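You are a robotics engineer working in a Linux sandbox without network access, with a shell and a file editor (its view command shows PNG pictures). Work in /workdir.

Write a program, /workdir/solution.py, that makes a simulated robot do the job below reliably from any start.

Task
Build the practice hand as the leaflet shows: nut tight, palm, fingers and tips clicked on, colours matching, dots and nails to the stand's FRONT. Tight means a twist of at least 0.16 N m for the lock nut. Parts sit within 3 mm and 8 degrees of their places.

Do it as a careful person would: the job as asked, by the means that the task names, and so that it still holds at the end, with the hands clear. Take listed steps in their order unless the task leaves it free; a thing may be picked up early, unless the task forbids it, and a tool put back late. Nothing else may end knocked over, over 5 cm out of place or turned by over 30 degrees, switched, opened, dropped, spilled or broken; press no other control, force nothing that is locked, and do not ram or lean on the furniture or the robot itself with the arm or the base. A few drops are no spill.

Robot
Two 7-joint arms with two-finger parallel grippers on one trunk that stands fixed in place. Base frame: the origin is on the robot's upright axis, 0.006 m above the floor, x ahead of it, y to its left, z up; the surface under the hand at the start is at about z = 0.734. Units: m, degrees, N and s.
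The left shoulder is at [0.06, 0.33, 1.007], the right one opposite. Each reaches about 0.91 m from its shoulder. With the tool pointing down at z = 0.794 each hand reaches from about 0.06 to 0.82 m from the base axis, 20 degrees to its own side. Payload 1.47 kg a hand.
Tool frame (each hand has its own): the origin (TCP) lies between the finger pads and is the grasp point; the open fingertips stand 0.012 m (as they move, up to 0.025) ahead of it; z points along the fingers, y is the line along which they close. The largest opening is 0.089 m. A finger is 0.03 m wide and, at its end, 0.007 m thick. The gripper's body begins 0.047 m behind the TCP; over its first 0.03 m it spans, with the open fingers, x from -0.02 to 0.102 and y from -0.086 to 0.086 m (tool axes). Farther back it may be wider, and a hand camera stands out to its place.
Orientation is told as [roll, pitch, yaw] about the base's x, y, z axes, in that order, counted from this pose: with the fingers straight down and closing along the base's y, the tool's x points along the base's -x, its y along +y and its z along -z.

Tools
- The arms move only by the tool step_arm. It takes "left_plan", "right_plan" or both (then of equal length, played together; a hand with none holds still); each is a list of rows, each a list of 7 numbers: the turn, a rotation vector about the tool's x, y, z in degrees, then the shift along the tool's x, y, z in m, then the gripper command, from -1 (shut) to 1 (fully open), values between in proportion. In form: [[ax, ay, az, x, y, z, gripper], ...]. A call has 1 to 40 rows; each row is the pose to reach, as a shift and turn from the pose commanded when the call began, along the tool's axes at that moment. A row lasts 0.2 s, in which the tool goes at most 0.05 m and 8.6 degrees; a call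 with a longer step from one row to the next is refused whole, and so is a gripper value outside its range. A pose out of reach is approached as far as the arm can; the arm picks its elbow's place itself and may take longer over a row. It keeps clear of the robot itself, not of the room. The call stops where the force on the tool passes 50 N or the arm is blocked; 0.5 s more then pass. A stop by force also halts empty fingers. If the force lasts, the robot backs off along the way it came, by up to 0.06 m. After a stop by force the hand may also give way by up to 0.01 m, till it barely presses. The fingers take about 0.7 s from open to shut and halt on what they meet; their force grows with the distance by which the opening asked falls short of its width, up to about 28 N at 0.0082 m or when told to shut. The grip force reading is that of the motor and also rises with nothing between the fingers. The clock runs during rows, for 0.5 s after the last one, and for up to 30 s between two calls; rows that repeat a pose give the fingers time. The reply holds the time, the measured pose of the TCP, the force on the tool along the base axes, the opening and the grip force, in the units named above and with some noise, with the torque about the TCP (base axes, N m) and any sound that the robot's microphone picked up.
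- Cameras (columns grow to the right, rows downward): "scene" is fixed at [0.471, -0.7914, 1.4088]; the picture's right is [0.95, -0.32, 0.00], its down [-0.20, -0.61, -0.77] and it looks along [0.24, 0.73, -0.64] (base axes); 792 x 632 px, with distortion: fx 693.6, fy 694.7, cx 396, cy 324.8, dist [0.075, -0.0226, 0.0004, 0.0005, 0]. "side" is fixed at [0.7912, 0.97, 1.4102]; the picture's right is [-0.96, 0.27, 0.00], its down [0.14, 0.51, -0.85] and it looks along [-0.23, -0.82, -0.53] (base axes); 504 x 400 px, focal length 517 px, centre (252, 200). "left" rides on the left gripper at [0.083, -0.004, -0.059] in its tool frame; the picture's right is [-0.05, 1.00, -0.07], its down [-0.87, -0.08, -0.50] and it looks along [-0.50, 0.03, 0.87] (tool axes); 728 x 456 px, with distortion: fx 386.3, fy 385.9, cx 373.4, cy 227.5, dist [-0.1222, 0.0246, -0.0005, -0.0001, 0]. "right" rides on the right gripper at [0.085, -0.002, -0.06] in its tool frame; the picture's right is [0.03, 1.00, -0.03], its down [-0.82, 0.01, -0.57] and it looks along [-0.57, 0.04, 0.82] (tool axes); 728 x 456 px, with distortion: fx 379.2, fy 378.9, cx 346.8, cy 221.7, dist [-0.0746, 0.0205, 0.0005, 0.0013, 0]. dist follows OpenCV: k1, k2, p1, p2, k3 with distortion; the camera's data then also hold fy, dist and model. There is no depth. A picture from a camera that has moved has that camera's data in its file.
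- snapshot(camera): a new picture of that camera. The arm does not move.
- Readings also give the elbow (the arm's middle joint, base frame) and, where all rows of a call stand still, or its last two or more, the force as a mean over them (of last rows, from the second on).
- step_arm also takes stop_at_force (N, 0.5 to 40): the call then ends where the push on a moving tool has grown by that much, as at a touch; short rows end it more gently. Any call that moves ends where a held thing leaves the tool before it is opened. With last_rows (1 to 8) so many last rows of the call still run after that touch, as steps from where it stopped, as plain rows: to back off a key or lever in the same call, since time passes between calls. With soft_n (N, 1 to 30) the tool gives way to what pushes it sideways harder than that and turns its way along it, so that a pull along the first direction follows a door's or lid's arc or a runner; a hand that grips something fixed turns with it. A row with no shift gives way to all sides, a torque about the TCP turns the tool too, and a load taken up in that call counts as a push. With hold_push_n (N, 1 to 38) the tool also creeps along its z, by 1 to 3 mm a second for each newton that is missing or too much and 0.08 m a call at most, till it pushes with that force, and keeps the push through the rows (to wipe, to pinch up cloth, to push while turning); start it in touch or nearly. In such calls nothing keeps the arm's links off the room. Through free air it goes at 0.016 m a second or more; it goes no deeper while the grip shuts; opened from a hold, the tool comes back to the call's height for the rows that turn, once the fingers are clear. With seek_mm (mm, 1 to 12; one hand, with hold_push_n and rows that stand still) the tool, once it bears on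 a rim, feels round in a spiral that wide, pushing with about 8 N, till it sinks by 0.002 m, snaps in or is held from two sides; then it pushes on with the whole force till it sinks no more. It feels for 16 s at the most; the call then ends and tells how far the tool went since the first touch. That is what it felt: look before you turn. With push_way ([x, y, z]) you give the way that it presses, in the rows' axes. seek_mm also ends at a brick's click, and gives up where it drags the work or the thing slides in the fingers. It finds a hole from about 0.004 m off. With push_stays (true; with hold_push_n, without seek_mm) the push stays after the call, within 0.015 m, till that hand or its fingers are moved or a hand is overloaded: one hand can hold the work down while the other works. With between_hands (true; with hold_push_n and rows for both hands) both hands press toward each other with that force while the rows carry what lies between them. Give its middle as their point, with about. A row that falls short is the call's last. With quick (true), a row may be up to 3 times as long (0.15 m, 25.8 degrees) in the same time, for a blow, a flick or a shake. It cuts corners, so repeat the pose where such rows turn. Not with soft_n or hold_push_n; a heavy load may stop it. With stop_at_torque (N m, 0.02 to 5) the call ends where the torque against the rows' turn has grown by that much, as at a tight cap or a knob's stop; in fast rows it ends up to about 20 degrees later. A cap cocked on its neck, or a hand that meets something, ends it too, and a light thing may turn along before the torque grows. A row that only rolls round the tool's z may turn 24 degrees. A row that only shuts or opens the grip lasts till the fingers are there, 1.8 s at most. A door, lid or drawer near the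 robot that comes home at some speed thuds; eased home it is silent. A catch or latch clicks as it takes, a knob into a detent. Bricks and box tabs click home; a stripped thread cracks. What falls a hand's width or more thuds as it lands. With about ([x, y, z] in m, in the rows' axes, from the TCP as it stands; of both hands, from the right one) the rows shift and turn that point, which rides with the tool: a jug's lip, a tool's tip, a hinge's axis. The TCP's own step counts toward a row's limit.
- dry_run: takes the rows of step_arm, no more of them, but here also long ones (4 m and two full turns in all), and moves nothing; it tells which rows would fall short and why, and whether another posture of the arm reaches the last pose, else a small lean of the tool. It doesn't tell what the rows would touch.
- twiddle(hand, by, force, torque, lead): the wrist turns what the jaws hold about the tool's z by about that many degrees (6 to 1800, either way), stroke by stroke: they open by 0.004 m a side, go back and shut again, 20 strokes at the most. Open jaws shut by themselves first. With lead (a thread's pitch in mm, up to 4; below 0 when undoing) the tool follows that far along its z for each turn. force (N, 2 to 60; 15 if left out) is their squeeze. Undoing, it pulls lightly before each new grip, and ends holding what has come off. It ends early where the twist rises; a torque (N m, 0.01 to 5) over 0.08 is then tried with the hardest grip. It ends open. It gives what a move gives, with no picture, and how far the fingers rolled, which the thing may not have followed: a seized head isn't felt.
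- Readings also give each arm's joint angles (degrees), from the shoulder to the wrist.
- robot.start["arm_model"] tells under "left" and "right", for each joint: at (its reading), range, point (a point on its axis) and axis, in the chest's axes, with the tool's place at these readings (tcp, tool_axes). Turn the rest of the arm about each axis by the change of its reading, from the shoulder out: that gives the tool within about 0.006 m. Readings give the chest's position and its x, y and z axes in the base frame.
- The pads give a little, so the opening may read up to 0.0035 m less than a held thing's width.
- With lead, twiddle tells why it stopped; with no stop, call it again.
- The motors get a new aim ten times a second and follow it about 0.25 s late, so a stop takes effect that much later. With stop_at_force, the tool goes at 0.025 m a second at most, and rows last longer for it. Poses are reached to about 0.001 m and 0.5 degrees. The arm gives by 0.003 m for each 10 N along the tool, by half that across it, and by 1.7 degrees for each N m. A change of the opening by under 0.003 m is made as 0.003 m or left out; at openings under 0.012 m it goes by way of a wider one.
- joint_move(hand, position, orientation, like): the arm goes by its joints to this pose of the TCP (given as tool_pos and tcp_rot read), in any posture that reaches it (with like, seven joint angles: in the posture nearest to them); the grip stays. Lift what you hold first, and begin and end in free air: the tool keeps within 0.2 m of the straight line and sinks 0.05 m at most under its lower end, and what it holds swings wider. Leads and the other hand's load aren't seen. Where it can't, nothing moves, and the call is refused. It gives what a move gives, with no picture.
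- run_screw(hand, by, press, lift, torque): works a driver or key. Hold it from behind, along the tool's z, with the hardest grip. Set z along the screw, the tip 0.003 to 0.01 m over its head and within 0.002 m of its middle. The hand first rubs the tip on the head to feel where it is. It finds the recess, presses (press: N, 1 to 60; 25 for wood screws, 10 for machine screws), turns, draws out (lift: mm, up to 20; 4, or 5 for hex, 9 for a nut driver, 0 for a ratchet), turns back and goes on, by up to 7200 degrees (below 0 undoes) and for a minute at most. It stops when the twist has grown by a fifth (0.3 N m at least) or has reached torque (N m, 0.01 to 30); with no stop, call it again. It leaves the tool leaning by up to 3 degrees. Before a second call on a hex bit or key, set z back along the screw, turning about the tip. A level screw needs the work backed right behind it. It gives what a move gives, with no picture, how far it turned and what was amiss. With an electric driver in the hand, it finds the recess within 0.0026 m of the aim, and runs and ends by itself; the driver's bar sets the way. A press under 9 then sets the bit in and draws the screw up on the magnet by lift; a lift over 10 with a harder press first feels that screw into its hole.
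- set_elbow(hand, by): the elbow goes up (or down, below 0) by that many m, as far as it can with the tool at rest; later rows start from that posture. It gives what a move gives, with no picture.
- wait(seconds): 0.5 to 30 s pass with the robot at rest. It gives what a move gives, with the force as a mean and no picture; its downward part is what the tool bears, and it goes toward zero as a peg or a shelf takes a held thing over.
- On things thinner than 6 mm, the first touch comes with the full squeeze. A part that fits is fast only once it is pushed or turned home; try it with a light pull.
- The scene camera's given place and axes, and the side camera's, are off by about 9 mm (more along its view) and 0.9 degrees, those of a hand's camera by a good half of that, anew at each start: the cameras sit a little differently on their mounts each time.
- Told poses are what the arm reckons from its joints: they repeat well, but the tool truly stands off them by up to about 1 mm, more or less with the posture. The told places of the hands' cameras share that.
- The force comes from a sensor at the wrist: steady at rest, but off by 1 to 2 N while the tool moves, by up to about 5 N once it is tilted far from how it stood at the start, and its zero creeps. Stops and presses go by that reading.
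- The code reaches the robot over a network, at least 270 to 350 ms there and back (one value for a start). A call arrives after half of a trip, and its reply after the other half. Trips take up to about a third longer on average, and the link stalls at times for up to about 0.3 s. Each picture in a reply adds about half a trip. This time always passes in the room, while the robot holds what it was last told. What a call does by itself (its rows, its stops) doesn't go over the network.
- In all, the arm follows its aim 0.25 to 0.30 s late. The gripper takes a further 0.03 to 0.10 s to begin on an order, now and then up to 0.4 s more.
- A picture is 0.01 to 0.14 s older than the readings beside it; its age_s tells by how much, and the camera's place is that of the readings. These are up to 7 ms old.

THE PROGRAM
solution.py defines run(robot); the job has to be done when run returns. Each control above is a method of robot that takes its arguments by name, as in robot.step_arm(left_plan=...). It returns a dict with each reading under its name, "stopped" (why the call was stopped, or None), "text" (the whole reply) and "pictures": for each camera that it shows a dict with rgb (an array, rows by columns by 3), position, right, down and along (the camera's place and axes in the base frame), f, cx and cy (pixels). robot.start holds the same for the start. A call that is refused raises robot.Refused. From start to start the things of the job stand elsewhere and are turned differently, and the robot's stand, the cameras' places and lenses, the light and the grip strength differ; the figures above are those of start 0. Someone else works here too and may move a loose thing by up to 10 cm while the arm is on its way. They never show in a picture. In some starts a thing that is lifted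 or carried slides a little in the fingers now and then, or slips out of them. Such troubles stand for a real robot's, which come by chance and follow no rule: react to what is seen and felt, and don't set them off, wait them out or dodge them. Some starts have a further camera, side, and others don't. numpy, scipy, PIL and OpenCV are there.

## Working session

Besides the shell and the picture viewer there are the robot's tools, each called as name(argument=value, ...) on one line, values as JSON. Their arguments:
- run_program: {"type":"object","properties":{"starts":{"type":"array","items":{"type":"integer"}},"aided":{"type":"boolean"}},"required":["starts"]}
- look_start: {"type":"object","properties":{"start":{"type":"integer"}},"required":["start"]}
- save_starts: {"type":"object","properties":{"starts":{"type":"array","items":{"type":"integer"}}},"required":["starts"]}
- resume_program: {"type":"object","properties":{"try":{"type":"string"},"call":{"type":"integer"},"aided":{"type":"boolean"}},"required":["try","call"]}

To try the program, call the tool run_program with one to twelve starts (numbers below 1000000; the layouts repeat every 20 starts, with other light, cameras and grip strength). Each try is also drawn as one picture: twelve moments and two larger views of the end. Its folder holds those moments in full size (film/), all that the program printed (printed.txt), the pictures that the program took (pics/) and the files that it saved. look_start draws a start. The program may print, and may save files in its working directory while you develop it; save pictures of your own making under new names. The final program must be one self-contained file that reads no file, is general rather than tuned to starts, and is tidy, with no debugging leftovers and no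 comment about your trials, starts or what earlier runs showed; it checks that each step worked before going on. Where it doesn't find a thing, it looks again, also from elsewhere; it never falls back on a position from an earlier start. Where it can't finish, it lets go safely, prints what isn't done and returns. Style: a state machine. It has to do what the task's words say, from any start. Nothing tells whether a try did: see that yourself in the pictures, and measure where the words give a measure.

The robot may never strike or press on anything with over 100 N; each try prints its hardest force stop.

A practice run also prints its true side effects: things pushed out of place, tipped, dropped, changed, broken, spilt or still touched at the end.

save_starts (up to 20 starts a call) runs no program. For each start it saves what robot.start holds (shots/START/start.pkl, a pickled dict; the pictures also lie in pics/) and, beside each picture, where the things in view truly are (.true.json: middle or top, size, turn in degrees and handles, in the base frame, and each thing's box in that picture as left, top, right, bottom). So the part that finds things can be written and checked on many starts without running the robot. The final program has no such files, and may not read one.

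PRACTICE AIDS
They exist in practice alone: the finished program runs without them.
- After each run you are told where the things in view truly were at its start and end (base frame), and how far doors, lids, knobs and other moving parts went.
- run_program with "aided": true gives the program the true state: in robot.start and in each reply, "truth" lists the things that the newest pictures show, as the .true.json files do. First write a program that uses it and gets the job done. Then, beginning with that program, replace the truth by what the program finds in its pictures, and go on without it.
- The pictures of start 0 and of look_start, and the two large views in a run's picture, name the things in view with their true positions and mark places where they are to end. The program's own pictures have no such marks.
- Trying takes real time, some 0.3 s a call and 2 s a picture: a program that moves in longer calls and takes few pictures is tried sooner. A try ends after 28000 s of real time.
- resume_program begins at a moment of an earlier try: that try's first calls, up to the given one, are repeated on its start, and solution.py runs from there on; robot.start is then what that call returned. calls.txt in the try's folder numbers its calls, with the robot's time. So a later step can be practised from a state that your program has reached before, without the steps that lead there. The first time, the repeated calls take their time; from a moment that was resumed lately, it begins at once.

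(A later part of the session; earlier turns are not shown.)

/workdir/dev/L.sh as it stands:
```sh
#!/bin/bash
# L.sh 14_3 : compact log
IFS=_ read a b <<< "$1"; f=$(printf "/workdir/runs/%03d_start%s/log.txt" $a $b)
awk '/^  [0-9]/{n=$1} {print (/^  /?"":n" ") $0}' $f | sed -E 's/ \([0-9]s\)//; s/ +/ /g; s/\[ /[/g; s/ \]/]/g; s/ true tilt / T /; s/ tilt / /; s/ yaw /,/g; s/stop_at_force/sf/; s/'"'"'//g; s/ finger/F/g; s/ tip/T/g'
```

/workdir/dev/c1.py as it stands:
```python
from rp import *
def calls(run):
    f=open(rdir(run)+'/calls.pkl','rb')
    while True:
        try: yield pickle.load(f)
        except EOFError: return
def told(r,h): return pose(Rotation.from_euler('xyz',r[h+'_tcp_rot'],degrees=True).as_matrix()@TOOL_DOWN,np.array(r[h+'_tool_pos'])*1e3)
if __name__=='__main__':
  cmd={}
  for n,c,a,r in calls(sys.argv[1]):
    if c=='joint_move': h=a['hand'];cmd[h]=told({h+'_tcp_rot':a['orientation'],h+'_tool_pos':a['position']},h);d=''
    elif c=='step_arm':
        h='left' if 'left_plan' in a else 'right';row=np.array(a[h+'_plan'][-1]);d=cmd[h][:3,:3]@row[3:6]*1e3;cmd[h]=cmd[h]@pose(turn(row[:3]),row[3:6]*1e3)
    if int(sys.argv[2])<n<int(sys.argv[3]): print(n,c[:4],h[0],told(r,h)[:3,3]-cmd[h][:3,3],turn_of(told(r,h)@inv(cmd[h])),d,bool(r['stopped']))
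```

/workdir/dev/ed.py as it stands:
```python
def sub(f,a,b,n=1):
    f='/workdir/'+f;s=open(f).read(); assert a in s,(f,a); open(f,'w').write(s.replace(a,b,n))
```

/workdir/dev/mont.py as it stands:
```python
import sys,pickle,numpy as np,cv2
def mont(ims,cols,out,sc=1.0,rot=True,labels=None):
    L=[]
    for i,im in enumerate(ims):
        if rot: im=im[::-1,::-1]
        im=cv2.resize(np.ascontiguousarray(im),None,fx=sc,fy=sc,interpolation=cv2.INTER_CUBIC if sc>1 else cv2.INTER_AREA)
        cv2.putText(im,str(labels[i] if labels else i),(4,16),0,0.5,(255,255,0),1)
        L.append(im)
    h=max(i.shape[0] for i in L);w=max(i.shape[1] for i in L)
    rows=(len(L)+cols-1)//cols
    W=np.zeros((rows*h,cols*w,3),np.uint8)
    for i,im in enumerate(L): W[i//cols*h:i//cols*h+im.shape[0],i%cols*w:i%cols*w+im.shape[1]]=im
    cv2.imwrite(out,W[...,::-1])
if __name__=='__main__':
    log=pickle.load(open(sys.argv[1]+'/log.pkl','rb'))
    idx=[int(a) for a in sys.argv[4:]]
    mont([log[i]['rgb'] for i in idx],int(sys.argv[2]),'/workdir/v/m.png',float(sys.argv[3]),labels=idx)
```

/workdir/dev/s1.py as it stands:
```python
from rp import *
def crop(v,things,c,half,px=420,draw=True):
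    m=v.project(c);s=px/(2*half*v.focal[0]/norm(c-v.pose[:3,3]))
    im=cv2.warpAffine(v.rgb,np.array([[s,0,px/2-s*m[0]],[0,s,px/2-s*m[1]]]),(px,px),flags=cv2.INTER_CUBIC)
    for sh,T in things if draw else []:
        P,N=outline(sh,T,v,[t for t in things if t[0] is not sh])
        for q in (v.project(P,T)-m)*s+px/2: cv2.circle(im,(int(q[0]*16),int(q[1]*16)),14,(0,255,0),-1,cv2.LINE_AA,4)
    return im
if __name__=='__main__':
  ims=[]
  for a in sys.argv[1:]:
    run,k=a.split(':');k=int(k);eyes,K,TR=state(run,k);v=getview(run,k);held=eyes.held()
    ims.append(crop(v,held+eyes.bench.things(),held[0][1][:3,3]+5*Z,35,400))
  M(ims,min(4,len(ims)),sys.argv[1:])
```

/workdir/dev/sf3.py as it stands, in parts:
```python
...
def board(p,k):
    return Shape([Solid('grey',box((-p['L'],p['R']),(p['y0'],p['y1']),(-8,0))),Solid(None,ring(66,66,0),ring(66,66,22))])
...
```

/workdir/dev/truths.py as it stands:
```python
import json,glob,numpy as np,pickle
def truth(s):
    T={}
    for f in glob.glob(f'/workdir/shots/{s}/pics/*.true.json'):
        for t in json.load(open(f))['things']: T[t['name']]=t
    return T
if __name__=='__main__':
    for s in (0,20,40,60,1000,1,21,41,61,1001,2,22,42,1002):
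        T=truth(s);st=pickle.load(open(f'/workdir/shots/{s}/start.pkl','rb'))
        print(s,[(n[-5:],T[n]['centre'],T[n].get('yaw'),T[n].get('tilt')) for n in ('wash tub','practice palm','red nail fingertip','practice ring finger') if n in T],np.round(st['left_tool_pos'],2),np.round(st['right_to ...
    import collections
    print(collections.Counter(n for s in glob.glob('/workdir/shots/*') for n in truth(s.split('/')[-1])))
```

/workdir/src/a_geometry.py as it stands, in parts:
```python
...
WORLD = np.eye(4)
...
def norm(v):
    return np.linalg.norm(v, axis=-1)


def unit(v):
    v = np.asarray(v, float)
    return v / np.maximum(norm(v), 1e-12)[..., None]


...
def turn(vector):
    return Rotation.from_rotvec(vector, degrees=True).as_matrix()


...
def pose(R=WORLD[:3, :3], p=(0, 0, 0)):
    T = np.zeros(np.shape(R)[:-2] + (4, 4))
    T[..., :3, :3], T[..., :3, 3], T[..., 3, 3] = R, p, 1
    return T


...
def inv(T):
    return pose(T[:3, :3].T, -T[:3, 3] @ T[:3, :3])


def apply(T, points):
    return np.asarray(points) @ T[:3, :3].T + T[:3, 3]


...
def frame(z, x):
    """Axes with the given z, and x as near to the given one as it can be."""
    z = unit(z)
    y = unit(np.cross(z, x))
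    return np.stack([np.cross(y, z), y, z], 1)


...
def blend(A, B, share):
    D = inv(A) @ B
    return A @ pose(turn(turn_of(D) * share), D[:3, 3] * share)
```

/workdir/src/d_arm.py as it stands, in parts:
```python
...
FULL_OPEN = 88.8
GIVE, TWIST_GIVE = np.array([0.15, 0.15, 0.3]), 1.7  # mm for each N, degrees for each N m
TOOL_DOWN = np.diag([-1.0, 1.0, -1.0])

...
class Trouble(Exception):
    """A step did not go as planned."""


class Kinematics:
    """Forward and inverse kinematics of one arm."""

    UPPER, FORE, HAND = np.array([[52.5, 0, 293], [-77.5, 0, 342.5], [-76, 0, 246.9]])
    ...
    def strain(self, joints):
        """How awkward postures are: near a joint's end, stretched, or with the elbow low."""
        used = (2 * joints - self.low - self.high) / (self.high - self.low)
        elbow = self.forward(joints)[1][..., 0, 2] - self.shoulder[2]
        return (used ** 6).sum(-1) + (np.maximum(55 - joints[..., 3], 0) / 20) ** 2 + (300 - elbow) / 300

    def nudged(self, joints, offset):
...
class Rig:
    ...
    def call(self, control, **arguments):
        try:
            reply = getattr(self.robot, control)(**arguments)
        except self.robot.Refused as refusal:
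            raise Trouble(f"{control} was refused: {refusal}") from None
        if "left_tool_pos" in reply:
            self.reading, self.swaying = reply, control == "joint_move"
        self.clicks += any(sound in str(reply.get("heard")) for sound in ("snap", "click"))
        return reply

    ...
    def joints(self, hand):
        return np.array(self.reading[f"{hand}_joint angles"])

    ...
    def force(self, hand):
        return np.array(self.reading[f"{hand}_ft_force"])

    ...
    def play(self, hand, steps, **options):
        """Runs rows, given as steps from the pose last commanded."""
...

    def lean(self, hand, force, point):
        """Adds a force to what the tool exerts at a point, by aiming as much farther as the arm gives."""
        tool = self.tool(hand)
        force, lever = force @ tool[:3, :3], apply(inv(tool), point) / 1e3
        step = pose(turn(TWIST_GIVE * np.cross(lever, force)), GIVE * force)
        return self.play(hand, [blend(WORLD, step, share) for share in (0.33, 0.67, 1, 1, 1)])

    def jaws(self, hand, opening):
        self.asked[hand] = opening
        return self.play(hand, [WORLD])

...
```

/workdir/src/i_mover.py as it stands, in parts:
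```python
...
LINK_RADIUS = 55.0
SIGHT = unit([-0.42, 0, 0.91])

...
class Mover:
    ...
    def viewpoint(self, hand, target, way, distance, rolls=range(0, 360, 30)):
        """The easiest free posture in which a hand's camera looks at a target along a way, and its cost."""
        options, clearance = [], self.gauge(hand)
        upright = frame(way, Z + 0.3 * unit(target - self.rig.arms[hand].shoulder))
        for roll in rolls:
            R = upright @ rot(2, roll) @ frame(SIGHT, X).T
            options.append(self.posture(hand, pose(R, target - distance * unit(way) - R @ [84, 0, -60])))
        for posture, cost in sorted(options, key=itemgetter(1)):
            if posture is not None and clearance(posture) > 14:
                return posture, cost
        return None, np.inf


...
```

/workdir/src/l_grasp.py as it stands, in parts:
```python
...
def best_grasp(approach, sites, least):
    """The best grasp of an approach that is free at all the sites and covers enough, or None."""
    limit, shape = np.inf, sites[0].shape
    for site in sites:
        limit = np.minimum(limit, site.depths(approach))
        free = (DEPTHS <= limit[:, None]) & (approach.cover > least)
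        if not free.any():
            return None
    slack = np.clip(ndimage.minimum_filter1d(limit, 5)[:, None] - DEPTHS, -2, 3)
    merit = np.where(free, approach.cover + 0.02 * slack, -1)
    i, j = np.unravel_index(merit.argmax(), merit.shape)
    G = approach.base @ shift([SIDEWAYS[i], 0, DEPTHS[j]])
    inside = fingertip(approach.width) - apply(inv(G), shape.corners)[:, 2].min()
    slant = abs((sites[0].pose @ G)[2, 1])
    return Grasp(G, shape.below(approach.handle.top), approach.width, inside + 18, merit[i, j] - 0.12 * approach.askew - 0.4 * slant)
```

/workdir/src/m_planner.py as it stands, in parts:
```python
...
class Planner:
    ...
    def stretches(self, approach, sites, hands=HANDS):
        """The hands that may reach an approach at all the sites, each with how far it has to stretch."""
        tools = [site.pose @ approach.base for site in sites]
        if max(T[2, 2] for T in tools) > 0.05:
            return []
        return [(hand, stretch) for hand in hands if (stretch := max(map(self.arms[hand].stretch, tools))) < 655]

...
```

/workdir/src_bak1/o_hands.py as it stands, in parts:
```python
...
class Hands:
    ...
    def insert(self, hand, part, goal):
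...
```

```bash
cd /workdir && for r in 14_3 14_4 14_5 14_14; do dev/L.sh $r > /tmp/l.txt; n=$(grep -n "on_seat nut" /tmp/l.txt | head -1 | cut -d: -f1); echo == $r; grep -n "stop_at_torque.*stopped" /tmp/l.txt | head -3 | cut -d: -f1 | while read k; do sed -n "$((k-1)),$((k+3))p" /tmp/l.txt | cut -c1-200; echo; done; done; cat dev/c3.py
```

```text
== 14_3
 288 t593 step_ l [695.5 65.6 847.5] F [1.9 -2.1 -0.7] Tz0.02 w42.0 
 289 t598 step_ l [693.1 58.9 846.9] F [2.2 -1.2 -0.8] Tz-0.24 w41.1 {stop_at_torque: 0.3} {stopped: row 21: the torque grew by the amount asked}
 290 t600 step_ l [693.1 58.9 846.9] F [-0.5 0.2 2.9] Tz-0.06 w41.1 
 291 t602 step_ l [693.1 58.7 846.8] F [-1.3 0.3 4.] Tz0.18 w41.1 
291 stroke -0.19

 294 t610 step_ l [695.9 66.3 848.7] F [-0.5 0.5 -0.6] Tz0.02 w41.1 
 295 t612 step_ l [697.2 65.7 848.1] F [1. 0.7 -0.4] Tz-0.47 w40.0 {stop_at_torque: 0.3} {stopped: row 4: the torque grew by the amount asked}
295 stroke 0.47
 296 t613 step_ l [697.2 65.6 848.1] F [0.3 0.4 -0.5] Tz-0.01 w49.3 
 297 t616 step_ l [694.2 63.2 892.5] F [0.4 0.3 -0.7] Tz-0.01 w49.3 {sf: 10} 

== 14_4
 334 t681 step_ l [703. 63. 867.2] F [0.4 -2.7 1.7] Tz0.04 w41.1 
 335 t684 step_ l [702.1 61.6 866.6] F [1.2 -0.9 1.1] Tz-0.30 w39.9 {stop_at_torque: 0.3} {stopped: row 13: the torque grew by the amount asked}
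335 stroke 0.32
 336 t686 step_ l [702.1 61.7 866.5] F [0.2 0. -0.3] Tz0.02 w49.2 
 337 t688 step_ l [697.7 72.3 909.6] F [0.1 -0.2 0.] Tz0.02 w49.2 {sf: 10} 

== 14_5
 286 t610 step_ l [692.4 132.7 857.1] F [-0.5 0.4 -0.5] Tz0.00 w40.0 
 287 t616 step_ l [690.5 126.8 856.5] F [-1. 1.5 0.1] Tz-0.33 w40.0 {stop_at_torque: 0.3} {stopped: row 21: the torque grew by the amount asked}
287 stroke 0.34
 288 t617 step_ l [690.4 126.7 856.4] F [-0.5 0.8 -0.3] Tz0.01 w49.3 
 289 t620 step_ l [690.6 130.2 901.4] F [-0.5 0.6 -0.8] Tz0.00 w49.3 {sf: 10} 

== 14_14
 301 t642 step_ l [692.3 160.7 851.3] F [0.1 0.3 0.3] Tz-0.01 w41.2 
 302 t647 step_ l [691.1 152. 850.7] F [0. -0.1 0.7] Tz-0.12 w41.2 {stop_at_torque: 0.3} {stopped: row 21: the torque grew by the amount asked}
 303 t649 step_ l [691.1 151.9 850.6] F [-1.1 0.3 4.] Tz0.04 w41.2 
 304 t651 step_ l [691.1 151.9 850.6] F [-2.3 -0.6 4.9] Tz0.54 w41.2 
304 stroke -0.54

 307 t659 step_ l [691.9 159.9 850.6] F [1. 0.5 0.3] Tz-0.23 w41.6 
 308 t661 step_ l [694. 158.5 849.5] F [-0.5 -0.6 0.3] Tz0.08 w40.0 {stop_at_torque: 0.3} {stopped: row 7: the torque grew by the amount asked}
308 stroke -0.09
 309 t663 step_ l [695.1 158.9 849.2] F [0. 0.3 0.3] Tz-0.01 w49.2 
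 310 t665 step_ l [693.2 161.3 851.1] F [0.1 0.2 0.3] Tz-0.01 w49.2 

 311 t666 step_ l [692.9 161.4 851.3] F [-0.5 0.6 0.1] Tz0.09 w41.2 
 312 t667 step_ l [693.1 161.6 851.1] F [-1.4 1.3 1.] Tz-0.22 w41.2 {stop_at_torque: 0.3} {stopped: row 3: the torque grew by the amount asked}
 313 t669 step_ l [693. 161.6 851.1] F [-3.5 1.2 5.4] Tz0.19 w40.7 
 314 t671 step_ l [693. 161.4 851.] F [-2.6 0.5 4.9] Tz0.60 w41.2 
314 stroke -0.62

from c1 import *
rows=[]
for s in (3,4,5,14):
  cmd={};prev=None;rig=Rig(Stub(rdir(f'14_{s}')))
  try:
   for n,c,a,r in calls(f'14_{s}'):
    if c=='wait': continue
    if c=='joint_move': h=a['hand'];cmd[h]=told({h+'_tcp_rot':a['orientation'],h+'_tool_pos':a['position']},h);prev=None;continue
    h='left' if 'left_plan' in a else 'right';P=a[h+'_plan'];row=np.array(P[-1]);cmd[h]=cmd.get(h,told(r,h))@pose(turn(row[:3]),row[3:6]*1e3)
    if r['stopped']: cmd[h]=told(r,h)
    T=told(r,h);W=-np.r_[r[h+'_ft_force'],r[h+'_torque']];d=np.r_[(cmd[h]-T)[:3,3],turn_of(cmd[h]@inv(T))]
    if prev is not None and len(P)==5 and P[-1]==P[-2] and len(a)==1 and W[2]<-2 and prev[1][2]<-2 and not r.get('heard'):
        rows.append((s,n,h,T,np.array(r[h+'_joint angles']),d-prev[0],W-prev[1],rig.arms[h]))
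    prev=d,W
  except Exception as e: print(e)
print(len(rows))
A=[];B=[];G=[];J_=[]
for s,n,h,T,q,d,W,arm in rows:
    R=frame(Z,T[:3,3]-arm.shoulder);A.append(W[:3]@R);B.append(np.r_[d[:3]@R,d[3:]@R]);G.append(((W[:3]@T[:3,:3])*GIVE)@T[:3,:3].T@R)
    T0=arm.forward(q)[0];J=np.array([np.r_[(Tk-T0)[:3,3],turn_of(Tk@inv(T0))]/.01 for Tk in arm.forward(q+.01*np.eye(7))[0]])
    tau=J[:,:3]@W[:3]*57.3/1e3+J[:,3:]@W[3:];f=W[:3]@T[:3,:3]
    J_.append(np.c_[(J*tau[:,None]).T,np.r_[T[:3,:3]@(f*[1,1,0]),0,0,0],np.r_[T[:3,2]*f[2],0,0,0],np.r_[0,0,0,W[3:]]])
A,B,G,J_=map(np.array,(A,B,G,J_))
for name,m in (('load',A[:,2]<0),('unload',A[:,2]>0)):
    K=np.linalg.lstsq(B[m,:3],A[m],rcond=None)[0];print(name,m.sum(),'K\n',K.T,'res',(B[m,:3]@K-A[m]).std(0),'\nC',np.linalg.inv(K.T))
    C=np.linalg.lstsq(A[m],B[m],rcond=None)[0];print('C\n',C.T,'res',(A[m]@C-B[m]).std(0))
D=np.array([r[5] for r in rows]);w=np.r_[1,1,1,2,2,2]
x=np.linalg.lstsq((J_*w[:,None]).reshape(-1,10),(D*w).ravel(),rcond=None)[0];print(x.round(3).tolist(),(J_@x-D).std(0),D.std(0))
```

```bash
cd /workdir/dev && timeout 200 python c3.py; cd ..; for r in 14_3 14_4 14_5 14_14; do echo == $r; dev/L.sh $r | grep "track" | awk '{print $1,$6,$NF}' | tr '\n' ';' | cut -c1-420; echo; done
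```

```text
389
load 254 K
 [[ 2.74 -0.52 -0.6 ]
 [-0.05  1.04  0.  ]
 [-0.6   0.71  1.21]] res [1.37 0.48 0.78] 
C [[ 0.41  0.07  0.2 ]
 [ 0.02  0.96  0.01]
 [ 0.19 -0.53  0.92]]
C
 [[ 0.15  0.01  0.15]
 [ 0.01  0.32  0.02]
 [ 0.21 -0.26  0.89]
 [-0.   -0.04 -0.  ]
 [-0.06  0.05 -0.08]
 [-0.01  0.02 -0.  ]] res [0.29 0.27 0.59 0.18 0.16 0.13]
unload 135 K
 [[ 2.56  0.04 -0.67]
 [-0.09  1.06  0.  ]
 [-0.4   0.39  1.23]] res [1.34 0.5  0.8 ] 
C [[ 0.42 -0.1   0.23]
 [ 0.04  0.94  0.02]
 [ 0.13 -0.33  0.88]]
C
 [[ 0.3  -0.05  0.14]
 [ 0.05  0.79  0.04]
 [ 0.1  -0.26  0.84]
 [-0.01 -0.07 -0.01]
 [-0.09  0.09 -0.08]
 [-0.01 -0.01 -0.01]] res [0.42 0.42 0.62 0.18 0.23 0.18]
[-0.003, 0.053, 0.076, 0.064, 0.125, 0.084, 0.382, 0.097, 0.356, 0.887] [0.35 0.38 0.52 0.18 0.18 0.15] [0.53 0.84 3.44 0.23 0.26 0.16]
== 14_3
109 -86.1 -86.0;112 -86.1 -86.0;122 -86.1 -86.0;164 -86.1 -86.0;167 -86.1 -86.0;177 -86.1 -86.0;213 -86.1 -86.0;216 -86.1 -86.0;307 -86.1 -86.0;369 -86.1 -86.0;372 -86.1 -86.0;390 -86.1 -86.0;511 -85.6 -86.0;514 -85.9 -86.0;528 -85.9 -86.0;564 -85.8 -86.0;567 -85.8 -86.0;580 -85.5 -86.0;663 -85.3 -86.0;666 -85.3 -86.0;679 -85.4 -86.0;715 -85.4 -86.0;718 -85.4 -86.0;730 -85.5 -86.0;767 -85.6 -86.0;770 -85.6 -86.0;783 

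== 14_4
106 -93.6 -94.0;109 -93.6 -94.0;119 -93.6 -94.0;164 -93.6 -94.0;167 -93.6 -94.0;179 -93.6 -94.0;219 -93.6 -94.0;222 -93.6 -94.0;347 -93.6 -94.0;399 -93.7 -94.0;402 -93.7 -94.0;435 -93.7 -94.0;465 -93.7 -93.0;536 -92.9 -93.0;539 -92.7 -93.0;597 -93.2 -93.0;600 -93.1 -93.0;614 -93.0 -93.0;655 -92.9 -93.0;658 -92.9 -93.0;672 -92.9 -93.0;753 -92.7 -93.0;756 -92.7 -93.0;788 -92.7 -93.0;816 -92.8 -93.0;850 -92.7 -93.0;853 

== 14_5
106 -84.8 -85.0;109 -84.8 -85.0;119 -84.9 -85.0;161 -84.9 -85.0;164 -84.9 -85.0;174 -84.9 -85.0;213 -84.8 -85.0;216 -84.8 -85.0;299 -84.8 -85.0;335 -84.8 -85.0;338 -84.8 -85.0;368 -84.8 -85.0;403 -84.8 -85.0;437 -84.8 -85.0;470 -84.8 -85.0;504 -84.8 -85.0;538 -84.8 -85.0;569 -84.8 -85.0;604 -84.8 -85.0;633 -84.8 -84.0;730 -86.1 -84.0;733 -86.2 -84.0;761 -86.1 -84.0;797 -86.2 -84.0;832 -86.4 -84.0;867 -86.5 -85.0;891 

== 14_14
112 -85.2 -85.0;115 -85.2 -85.0;125 -85.1 -85.0;168 -85.1 -85.0;171 -85.1 -85.0;181 -85.1 -85.0;226 -85.1 -85.0;229 -85.1 -85.0;352 -85.1 -86.0;482 -85.1 -86.0;543 -85.1 -90.0;580 -85.1 -90.0;583 -85.1 -90.0;589 -85.1 -90.0;627 -85.1 -90.0;661 -85.1 -90.0;694 -85.1 -90.0;729 -85.1 -90.0;757 -85.1 -90.0;830 -90.7 -90.0;833 -90.6 -90.0;845 -90.8 -90.0;881 -90.9 -90.0;884 -90.9 -90.0;897 -90.8 -90.0;973 -90.4 -90.0;976 
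```

```bash
cd /workdir/dev && timeout 500 python i1.py 14_3 14_4 14_5 14_14; cat data.py | head -40
```

```text
14_3 [397, 403] thumb finger t90 e-0 q0.79 [0. 0.] 1.2s before -24
14_3 [427, 433] thumb finger t90 e-1 q0.88 [0. 0.] 1.2s before -1
14_3 [458, 464] thumb finger t1 e76 q0.69 [0. 0.] 1.1s before -1
14_3 [482, 488] thumb finger t0 e0 q0.79 [37. 37.] 1.1s before 76
14_3 [536, 542] index finger t0 e1 q0.81 [58. 58.] 1.1s before 176
14_3 [590, 595] middle finger t0 e-13 q0.83 [0. 0.] 0.9s before -35
14_3 [634, 640] middle finger t0 e-1 q0.86 [59. 59.] 1.0s before 1
14_3 [687, 693] ring finger t0 e0 q0.78 [58. 58.] 0.8s before -169
14_3 [738, 744] little finger t0 e-1 q0.75 [69. 69.] 0.8s before 179
14_3 [793, 799] thumb tip t88 e-0 q0.75 [442. 544.] 0.7s before 0
14_3 [1274, 1280] thumb tip t1 e-0 q0.73 [707. 886.] 0.7s before 1
14_3 [1339, 1345] thumb tip t1 e-1 q0.68 [657. 853.] 0.7s before 35
14_3 [1498, 1504] thumb tip t1 e-1 q0.67 [704. 912.] 0.6s before 4
14_4 [470, 476] thumb finger t90 e-134 q0.62 [0. 3.] 1.2s before -157
14_4 [505, 511] thumb finger t2 e78 q0.59 [ 0. 28.] 1.1s before -75
14_4 [559, 565] thumb finger t0 e-0 q0.80 [65. 65.] 1.1s before 0
14_4 [623, 628] index finger t0 e2 q0.83 [35. 35.] 1.0s before 1
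14_4 [683, 689] middle finger t90 e0 q0.84 [0. 0.] 1.1s before 0
14_4 [718, 724] middle finger t0 e-0 q0.83 [0. 0.] 1.0s before -5
14_4 [821, 827] ring finger t0 e1 q0.83 [51. 51.] 0.9s before -10
14_4 [874, 881] little finger t0 e-0 q0.83 [37. 37.] 0.7s before 5
14_4 [935, 941] thumb tip t87 e-0 q0.79 [305. 393.] 0.6s before -1
14_4 [966, 972] thumb tip t0 e1 q0.83 [516. 592.] 0.6s before 0
14_4 [1122, 1128] thumb tip t1 e-0 q0.77 [592. 694.] 0.7s before -1
14_4 [1279, 1285] thumb tip t1 e1 q0.69 [509. 671.] 0.6s before -1
14_4 [1439, 1445] thumb tip t1 e0 q0.73 [546. 693.] 0.6s before 1
14_5 [639, 646] thumb finger t89 e-0 q0.78 [0. 0.] 1.1s before -32
14_5 [674, 680] thumb finger t2 e79 q0.70 [0. 0.] 1.1s before 2
14_5 [699, 705] thumb finger t0 e9 q0.70 [ 6. 34.] 1.1s before 79
14_14 [762, 768] thumb finger t89 e-0 q0.75 [0. 0.] 1.2s before 0
14_14 [799, 805] thumb finger t0 e1 q0.77 [49. 49.] 1.1s before -0
14_14 [853, 859] index finger t0 e-1 q0.77 [60. 60.] 1.1s before -68
14_14 [909, 915] middle finger t90 e0 q0.83 [0. 0.] 1.1s before 0
14_14 [941, 947] middle finger t0 e-1 q0.84 [33. 33.] 1.0s before -3
14_14 [996, 1002] ring finger t0 e176 q0.65 [ 0. 40.] 0.9s before 177
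14_14 [1054, 1060] little finger t0 e0 q0.75 [56. 56.] 0.8s before 150
14_14 [1109, 1115] thumb tip none
14_14 [1131, 1137] thumb tip none
14_14 [1156, 1162] thumb tip t88 e-1 q0.87 [411. 448.] 0.6s before -15
14_14 [1193, 1199] thumb tip t0 e-1 q0.84 [869. 925.] 0.7s before 0
14_14 [1346, 1352] thumb tip t1 e-1 q0.74 [692. 836.] 0.7s before -1
14_14 [1539, 1544] thumb tip t96 e61 q0.72 [423. 493.] 0.7s before -120
import sys,pickle,time,glob,os
for f in sorted(glob.glob('/workdir/src/*.py')): exec(compile(open(f).read(),f,'exec'))
from mont import mont
from truths import truth
np.set_printoptions(precision=2,suppress=True,linewidth=170)
class Replay:
    class Refused(Exception): pass
    def __init__(s,n): s.start=pickle.load(open(f'/workdir/shots/{n}/start.pkl','rb'))
    def snapshot(s,camera): return {'pictures':{camera:s.p}}
RUNS=sorted(glob.glob('/workdir/runs/00[67]_*'),key=lambda r:int(r.split('start')[1]))
def load(run):
    n=int(run.split('start')[1]);r=Replay(n);rig=Rig(r);cams=Cameras(rig);views=[];T=truth(n)
    for p in pickle.load(open(run+'/log.pkl','rb'))[1:]:
        r.p=p;rig.reading=p['read'];views.append(cams.snap(p['cam']))
        for t in p['truth'] or []: T[t['name']]=t
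    return n,cams,views,T
def ready(run):
    n,cams,views,T=load(run);cams.mounts,z,_=pickle.load(open(f'/workdir/dev/cal{n}.pkl','rb'))
    for h in HANDS: cams.rig.arms[h].zeros=z[h]
    for v in views: cams.place(v)
    return n,cams,views,T
SH={'wrist collar':COLLAR,'wrist sleeve':SLEEVE,'lock nut':NUT,'practice palm':PALM}
for d in DIGITS:
    SH['practice thumb' if d.name=='thumb' else f'practice {d.name} finger']=finger_shape(d.colour,d.half_width,d.length)
    SH[f'{d.colour} nail fingertip']=tip_shape(d.colour,.92*d.half_width)
def tpose(t):
    R=rot(2,t['yaw'])@rot(0,t['tilt']);return pose(R,np.array(t['centre'])*1e3-R@SH[t['name']].middle)
def show(sh,T,v,px=200,others=(),pad=10):
    P,N=outline(sh,T,v,others);u=v.project(sh.corners,T);m=(u.min(0)+u.max(0))/2;s=px/((u.max(0)-u.min(0)).max()+pad)
    im=cv2.warpAffine(v.rgb,np.array([[s,0,px/2-s*m[0]],[0,s,px/2-s*m[1]]]),(px,px),flags=cv2.INTER_CUBIC)
    for q in (v.project(P,T)-m)*s+px/2: cv2.circle(im,(int(q[0]*16),int(q[1]*16)),10,(0,255,0),-1,cv2.LINE_AA,4)
    return im
NAMES={'collar':'wrist collar','sleeve':'wrist sleeve','nut':'lock nut','palm':'practice palm'}
for d in DIGITS:
    NAMES[d.name+' finger']='practice thumb' if d.name=='thumb' else f'practice {d.name} finger';NAMES[d.name+' tip']=f'{d.colour} nail fingertip'
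def balanced(run):
    n,cams,views,T=ready(run);B=pickle.load(open(f'/workdir/dev/cal{n}.pkl','rb'))[2]
    for h in HANDS:
        vs=[v for v in views if v.hand==h];g=balance(vs,B)
        for v in vs: v.grey=g
```

```bash
cd /workdir && cp -r src /tmp/src_014 && cd dev && cat > /tmp/edit1.py <<'EOF'
import sys; sys.path.insert(0,'/workdir/dev')
from ed import sub
# ---- arm
sub('src/d_arm.py','''GIVE, TWIST_GIVE = np.array([0.15, 0.15, 0.3]), 1.7  # mm for each N, degrees for each N m
''','''# How an outstretched arm gives for each N: in mm outward, sideways and up, and in degrees of sag.
GIVE, SAG = np.array([[0.4, 0, 0.2], [0, 0.75, 0], [0.2, 0, 0.88]]), 0.08
''')
sub('src/d_arm.py','''    """A step did not go as planned."""
''','''    """A step did not go as planned."""


class Refusal(Trouble):
    """The robot refused a call, and nothing moved."""
''')
sub('src/d_arm.py','raise Trouble(f"{control} was refused','raise Refusal(f"{control} was refused')
sub('src/d_arm.py','''        """How awkward postures are: near a joint's end, stretched, or with the elbow low."""''','''        """How awkward postures are: near a joint's end, stretched, folded, with the wrist bent back or the elbow low."""''')
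sub('src/d_arm.py','''        return (used ** 6).sum(-1) + (np.maximum(55 - joints[..., 3], 0) / 20) ** 2 + (300 - elbow) / 300
''','''        excess = np.maximum(joints[..., [3, 3, 5]] * [-1, 1, -1] + [55, -130, -35], 0)
        return (used ** 6).sum(-1) + norm(excess / 20) ** 2 + (300 - elbow) / 300
''')
s=open('/workdir/src/d_arm.py').read()
a=s.index('    def lean(self'); b=s.index('    def jaws(self')
s=s[:a]+'''    def lean(self, hand, force, axes):
        """Adds a force to what the tool exerts, by aiming as much farther as the arm gives, and keeps it to some axes."""
        tool = self.tool(hand)
        outward = frame(Z, tool[:3, 3] - self.arms[hand].shoulder)
        aim = pose(turn(-SAG * force[2] * outward[:, 1]) @ axes, tool[:3, 3] + outward @ GIVE @ outward.T @ force)
        return self.play(hand, [blend(WORLD, inv(tool) @ aim, share) for share in (0.33, 0.67, 1, 1, 1)])

'''+s[b:]
open('/workdir/src/d_arm.py','w').write(s)
# ---- mover / planner / grasp
sub('src/i_mover.py','SIGHT = unit([-0.42, 0, 0.91])','EYE, SIGHT = np.array([84.0, 0, -60]), unit([-0.42, 0, 0.91])')
sub('src/i_mover.py','R @ [84, 0, -60]','R @ EYE')
sub('src/m_planner.py','''        if max(T[2, 2] for T in tools) > 0.05:''','''        if any(T[2, 2] > 0.05 or apply(T, EYE)[2] < self.bench.board[2, 3] + 25 for T in tools):''')
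sub('src/l_grasp.py','0.12 * approach.askew','0.3 * approach.askew')
EOF
python /tmp/edit1.py; cat p1.py; grep -h "^[0-9]* plan" <(./L.sh 14_3; ./L.sh 14_4; ./L.sh 14_5; ./L.sh 14_14) | cut -c1-150 | awk '!s[$3 $4 $5 $6 $7 $8]++' | head -60
```

```text
from data import *
def desc(m,T):
    G=m.grasp.pose;W=T@G
    return f"{m.hand[0]} m{m.grasp.merit:.2f} th{angle_between(G[:3,2],-Z)*np.sign(G[2,0]+1e-9):.0f} ph{wrap(heading(G[:3,1])-90):.0f} c{m.cost:.1f} e{np.degrees(np.arccos(-(m.goal.pose@G)[2,2])):.0f}"
for run in RUNS:
    n=int(run.split('start')[1])
    if len(sys.argv)>1 and str(n) not in sys.argv[1:]: continue
    kit=make_kit();rig=Rig(Replay(n));bench=Bench(kit);bench.board=pickle.load(open(f'cal{n}.pkl','rb'))[2];bench.stand=bench.board;mover=Mover(rig,bench)
    rig.reading=dict(rig.reading)
    for h in HANDS: rig.reading[h+'_joint angles']=mover.homes[h]
    for p,T in zip(kit,pickle.load(open(f'found{n}.pkl','rb'))): p.pose=T
    print('==',n,bench.board[:3,3].round())
    for p in kit:
        s=''
        if p.pose is not None:
          s=f'{p.name} {p.centre[:2].round()} t{angle_between(p.pose[:3,2],Z):.0f}:'
          for k in range(4):
            t=time.time()
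            try: plan=Planner(mover,p).plan()
            except Trouble as e: s+=' FAIL';break
            s+=f' [{desc(plan.move,p.pose)} {time.time()-t:.0f}s]'
            if plan.takeover: s+=' HO '+desc(plan.takeover,p.pose)
            if plan.seats or plan.takeover: break
            p.pose=plan.move.goal.pose
          print(s,flush=True)
        p.pose=bench.seat(p);p.stage=Stage.CHECKED
86 plan collar: left merit 0.82 th-40 ph-160 w56.1 cost -1.6 to [693.7 62.5 762.1] seats=True 
139 plan sleeve: right merit 1.06 th30 ph160 w47.0 cost -2.8 to [693.5 62.4 768.1] seats=True 
189 plan nut: left merit 0.78 th20 ph-180 w41.6 cost -2.1 to [693.4 62.2 820.1] seats=True 
318 plan palm: right merit 0.85 th40 ph-14 w47.3 cost -0.9 to [714.2 -62.8 742.1] seats=False 
345 plan palm: right merit 1.03 th60 ph0 w35.6 cost -1.3 to [693.6 62.9 834.3] seats=True 
403 plan thumbF: left merit 1.04 th90 ph-174 w39.0 cost -3.5 to [609. 176.4 751.9] seats=False 
433 plan thumbF: left merit 0.46 th60 ph90 w21.0 cost 1.5 to [617. 157.4 742.1] seats=False 
464 plan thumbF: left merit 1.00 th25 ph-180 w19.5 cost 0.2 to [698.3 2.4 878.3] seats=True 
542 plan indexF: left merit 1.05 th25 ph-90 w18.0 cost -3.4 to [696.1 28.4 924.3] seats=True 
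595 plan middleF: left merit 0.47 th-25 ph130 w17.8 cost 8.2 to [694.8 50.8 924.3] seats=True 
640 plan middleF: left merit 1.00 th35 ph-170 w17.2 cost -2.7 to [694.8 50.8 924.3] seats=True 
693 plan ringF: left merit 1.04 th40 ph-180 w16.5 cost -2.9 to [692.9 73.7 924.3] seats=True 
744 plan littleF: left merit 0.99 th25 ph-170 w14.9 cost -2.8 to [691.4 96.6 924.3] seats=True 
799 plan (21s) thumbT: left merit 0.63 th10 ph90 w19.3 cost 3.1 to [581.8 114.9 742.1] seats=False 
836 plan (21s) thumbT: left merit 0.62 th10 ph90 w19.3 cost 2.9 to [583.8 85. 742.1] seats=False 
874 plan (10s) thumbT: left merit 0.72 th10 ph90 w19.3 cost 2.8 to [581.8 114.9 742.1] seats=False 
912 plan (16s) thumbT: left merit 0.57 th10 ph90 w19.3 cost 3.0 to [590. -4.8 742.1] seats=False 
950 plan (10s) thumbT: left merit 0.70 th10 ph90 w19.3 cost 2.7 to [578.4 164.8 742.1] seats=False 
988 plan thumbT: left merit 0.86 th10 ph100 w19.2 cost 2.0 to [615.6 177.4 742.1] seats=False 
1025 plan thumbT: left merit 0.72 th10 ph90 w19.3 cost 2.7 to [580.4 134.9 742.1] seats=False 
1062 plan (13s) thumbT: left merit 0.63 th10 ph90 w19.3 cost 2.1 to [590. -4.8 742.1] seats=False 
1099 plan (10s) thumbT: left merit 0.73 th10 ph90 w19.3 cost 2.2 to [581.8 114.9 742.1] seats=False 
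1136 plan (18s) thumbT: right merit 1.00 th10 ph90 w19.3 cost 2.8 to [588. 25.1 742.1] seats=False 
1167 plan (10s) thumbT: left merit 0.68 th10 ph90 w19.3 cost 3.0 to [576.3 194.7 742.1] seats=False 
1205 plan thumbT: left merit 0.91 th10 ph90 w19.3 cost 1.9 to [616.3 167.4 742.1] seats=False 
1243 plan thumbT: left merit 0.86 th-10 ph-80 w19.2 cost 2.9 to [609.4 267.2 742.1] seats=False 
1280 plan thumbT: right merit 0.78 th60 ph-10 w18.9 cost 0.7 to [698.5 1.2 908.3] seats=True 
1345 plan thumbT: right merit 0.52 th50 ph-10 w18.9 cost 0.0 to [699.2 1.3 908.3] seats=True 
1504 plan thumbT: right merit 0.67 th50 ph-10 w18.9 cost -0.6 to [699.4 1.6 908.3] seats=True 
83 plan collar: left merit 0.70 th-40 ph-60 w56.1 cost -1.0 to [701.9 62.3 777.6] seats=True 
136 plan sleeve: right merit 1.06 th30 ph-160 w47.0 cost -2.8 to [701.5 61.9 783.6] seats=True 
359 plan palm: right merit 0.84 th-90 ph-80 w55.8 cost -4.1 to [714.7 -88.3 1777.6] seats=False left merit 1.05 th-70 ph0 w35.6 cost 0.0 to [702.2 62.
476 plan thumbF: left merit 0.75 th90 ph170 w19.5 cost 8.1 to [611.2 348.4 757.6] seats=False 
511 plan thumbF: left merit 0.72 th-20 ph10 w19.5 cost 2.5 to [699.1 2. 893.8] seats=True 
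565 plan thumbF: right merit 0.94 th-50 ph-180 w19.5 cost -1.4 to [699.8 1.7 893.8] seats=True 
628 plan indexF: left merit 0.96 th30 ph-60 w17.7 cost -1.1 to [700.9 29. 939.8] seats=True 
689 plan middleF: left merit 0.74 th90 ph90 w18.5 cost 6.8 to [643. 246.2 757.6] seats=False 
724 plan middleF: left merit 0.95 th-50 ph10 w17.2 cost -1.9 to [702.4 51.2 939.8] seats=True 
827 plan ringF: left merit 0.97 th45 ph-170 w16.5 cost -2.6 to [703.7 74.5 939.8] seats=True 
881 plan littleF: left merit 0.86 th30 ph-160 w14.9 cost -1.6 to [704.9 97.3 939.8] seats=True 
941 plan thumbT: right merit 0.29 th-30 ph-90 w19.3 cost 2.0 to [693.4 -77.4 757.6] seats=False 
972 plan thumbT: right merit 0.79 th45 ph0 w18.6 cost -0.3 to [700.4 1.7 923.8] seats=True 
1128 plan thumbT: right merit 0.82 th55 ph0 w18.6 cost -0.6 to [701.3 1.2 923.8] seats=True 
1285 plan thumbT: right merit 0.52 th60 ph-20 w19.5 cost 1.3 to [693.8 0.2 923.8] seats=True 
1445 plan thumbT: right merit 0.82 th45 ph0 w18.6 cost -1.2 to [693.5 0. 923.8] seats=True 
83 plan collar: left merit 0.77 th-40 ph-140 w56.0 cost -1.5 to [690.6 129.3 771.4] seats=True 
136 plan sleeve: right merit 1.05 th40 ph-160 w47.0 cost -2.6 to [690.9 129.8 777.4] seats=True 
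191 plan nut: left merit 0.78 th10 ph-140 w41.4 cost -2.1 to [690.2 129.6 829.4] seats=True 
310 plan palm: left merit 1.02 th60 ph-180 w35.6 cost -0.1 to [690.5 130.1 843.6] seats=True 
646 plan thumbF: left merit 0.69 th65 ph90 w21.0 cost -0.8 to [611.7 222.5 751.4] seats=False 
680 plan thumbF: left merit 0.99 th25 ph-180 w19.5 cost -0.8 to [696.5 68.9 887.6] seats=True 
83 plan collar: left merit 0.73 th-40 ph80 w56.2 cost -1.1 to [689.8 156.5 764.7] seats=True 
142 plan sleeve: left merit 1.06 th20 ph160 w47.0 cost -3.0 to [689.6 156.1 770.7] seats=True 
202 plan nut: left merit 0.91 th0 ph160 w41.6 cost -2.7 to [689.9 156.5 822.7] seats=True 
555 plan palm: left merit 1.01 th60 ph-180 w35.6 cost -0.4 to [692.5 158.4 836.9] seats=True 
768 plan thumbF: left merit 0.56 th65 ph90 w21.0 cost 1.9 to [611.6 250.2 744.7] seats=False 
805 plan thumbF: left merit 1.01 th25 ph-180 w19.5 cost -2.2 to [698.4 97.5 880.9] seats=True 
859 plan indexF: left merit 1.05 th20 ph-90 w18.0 cost -3.2 to [692.3 123.2 926.9] seats=True 
915 plan middleF: left merit 0.24 th90 ph100 w18.4 cost 5.4 to [578. 197.2 744.7] seats=False 
1002 plan ringF: left merit 0.93 th10 ph-30 w16.8 cost 1.1 to [693. 168.9 926.9] seats=True 
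```

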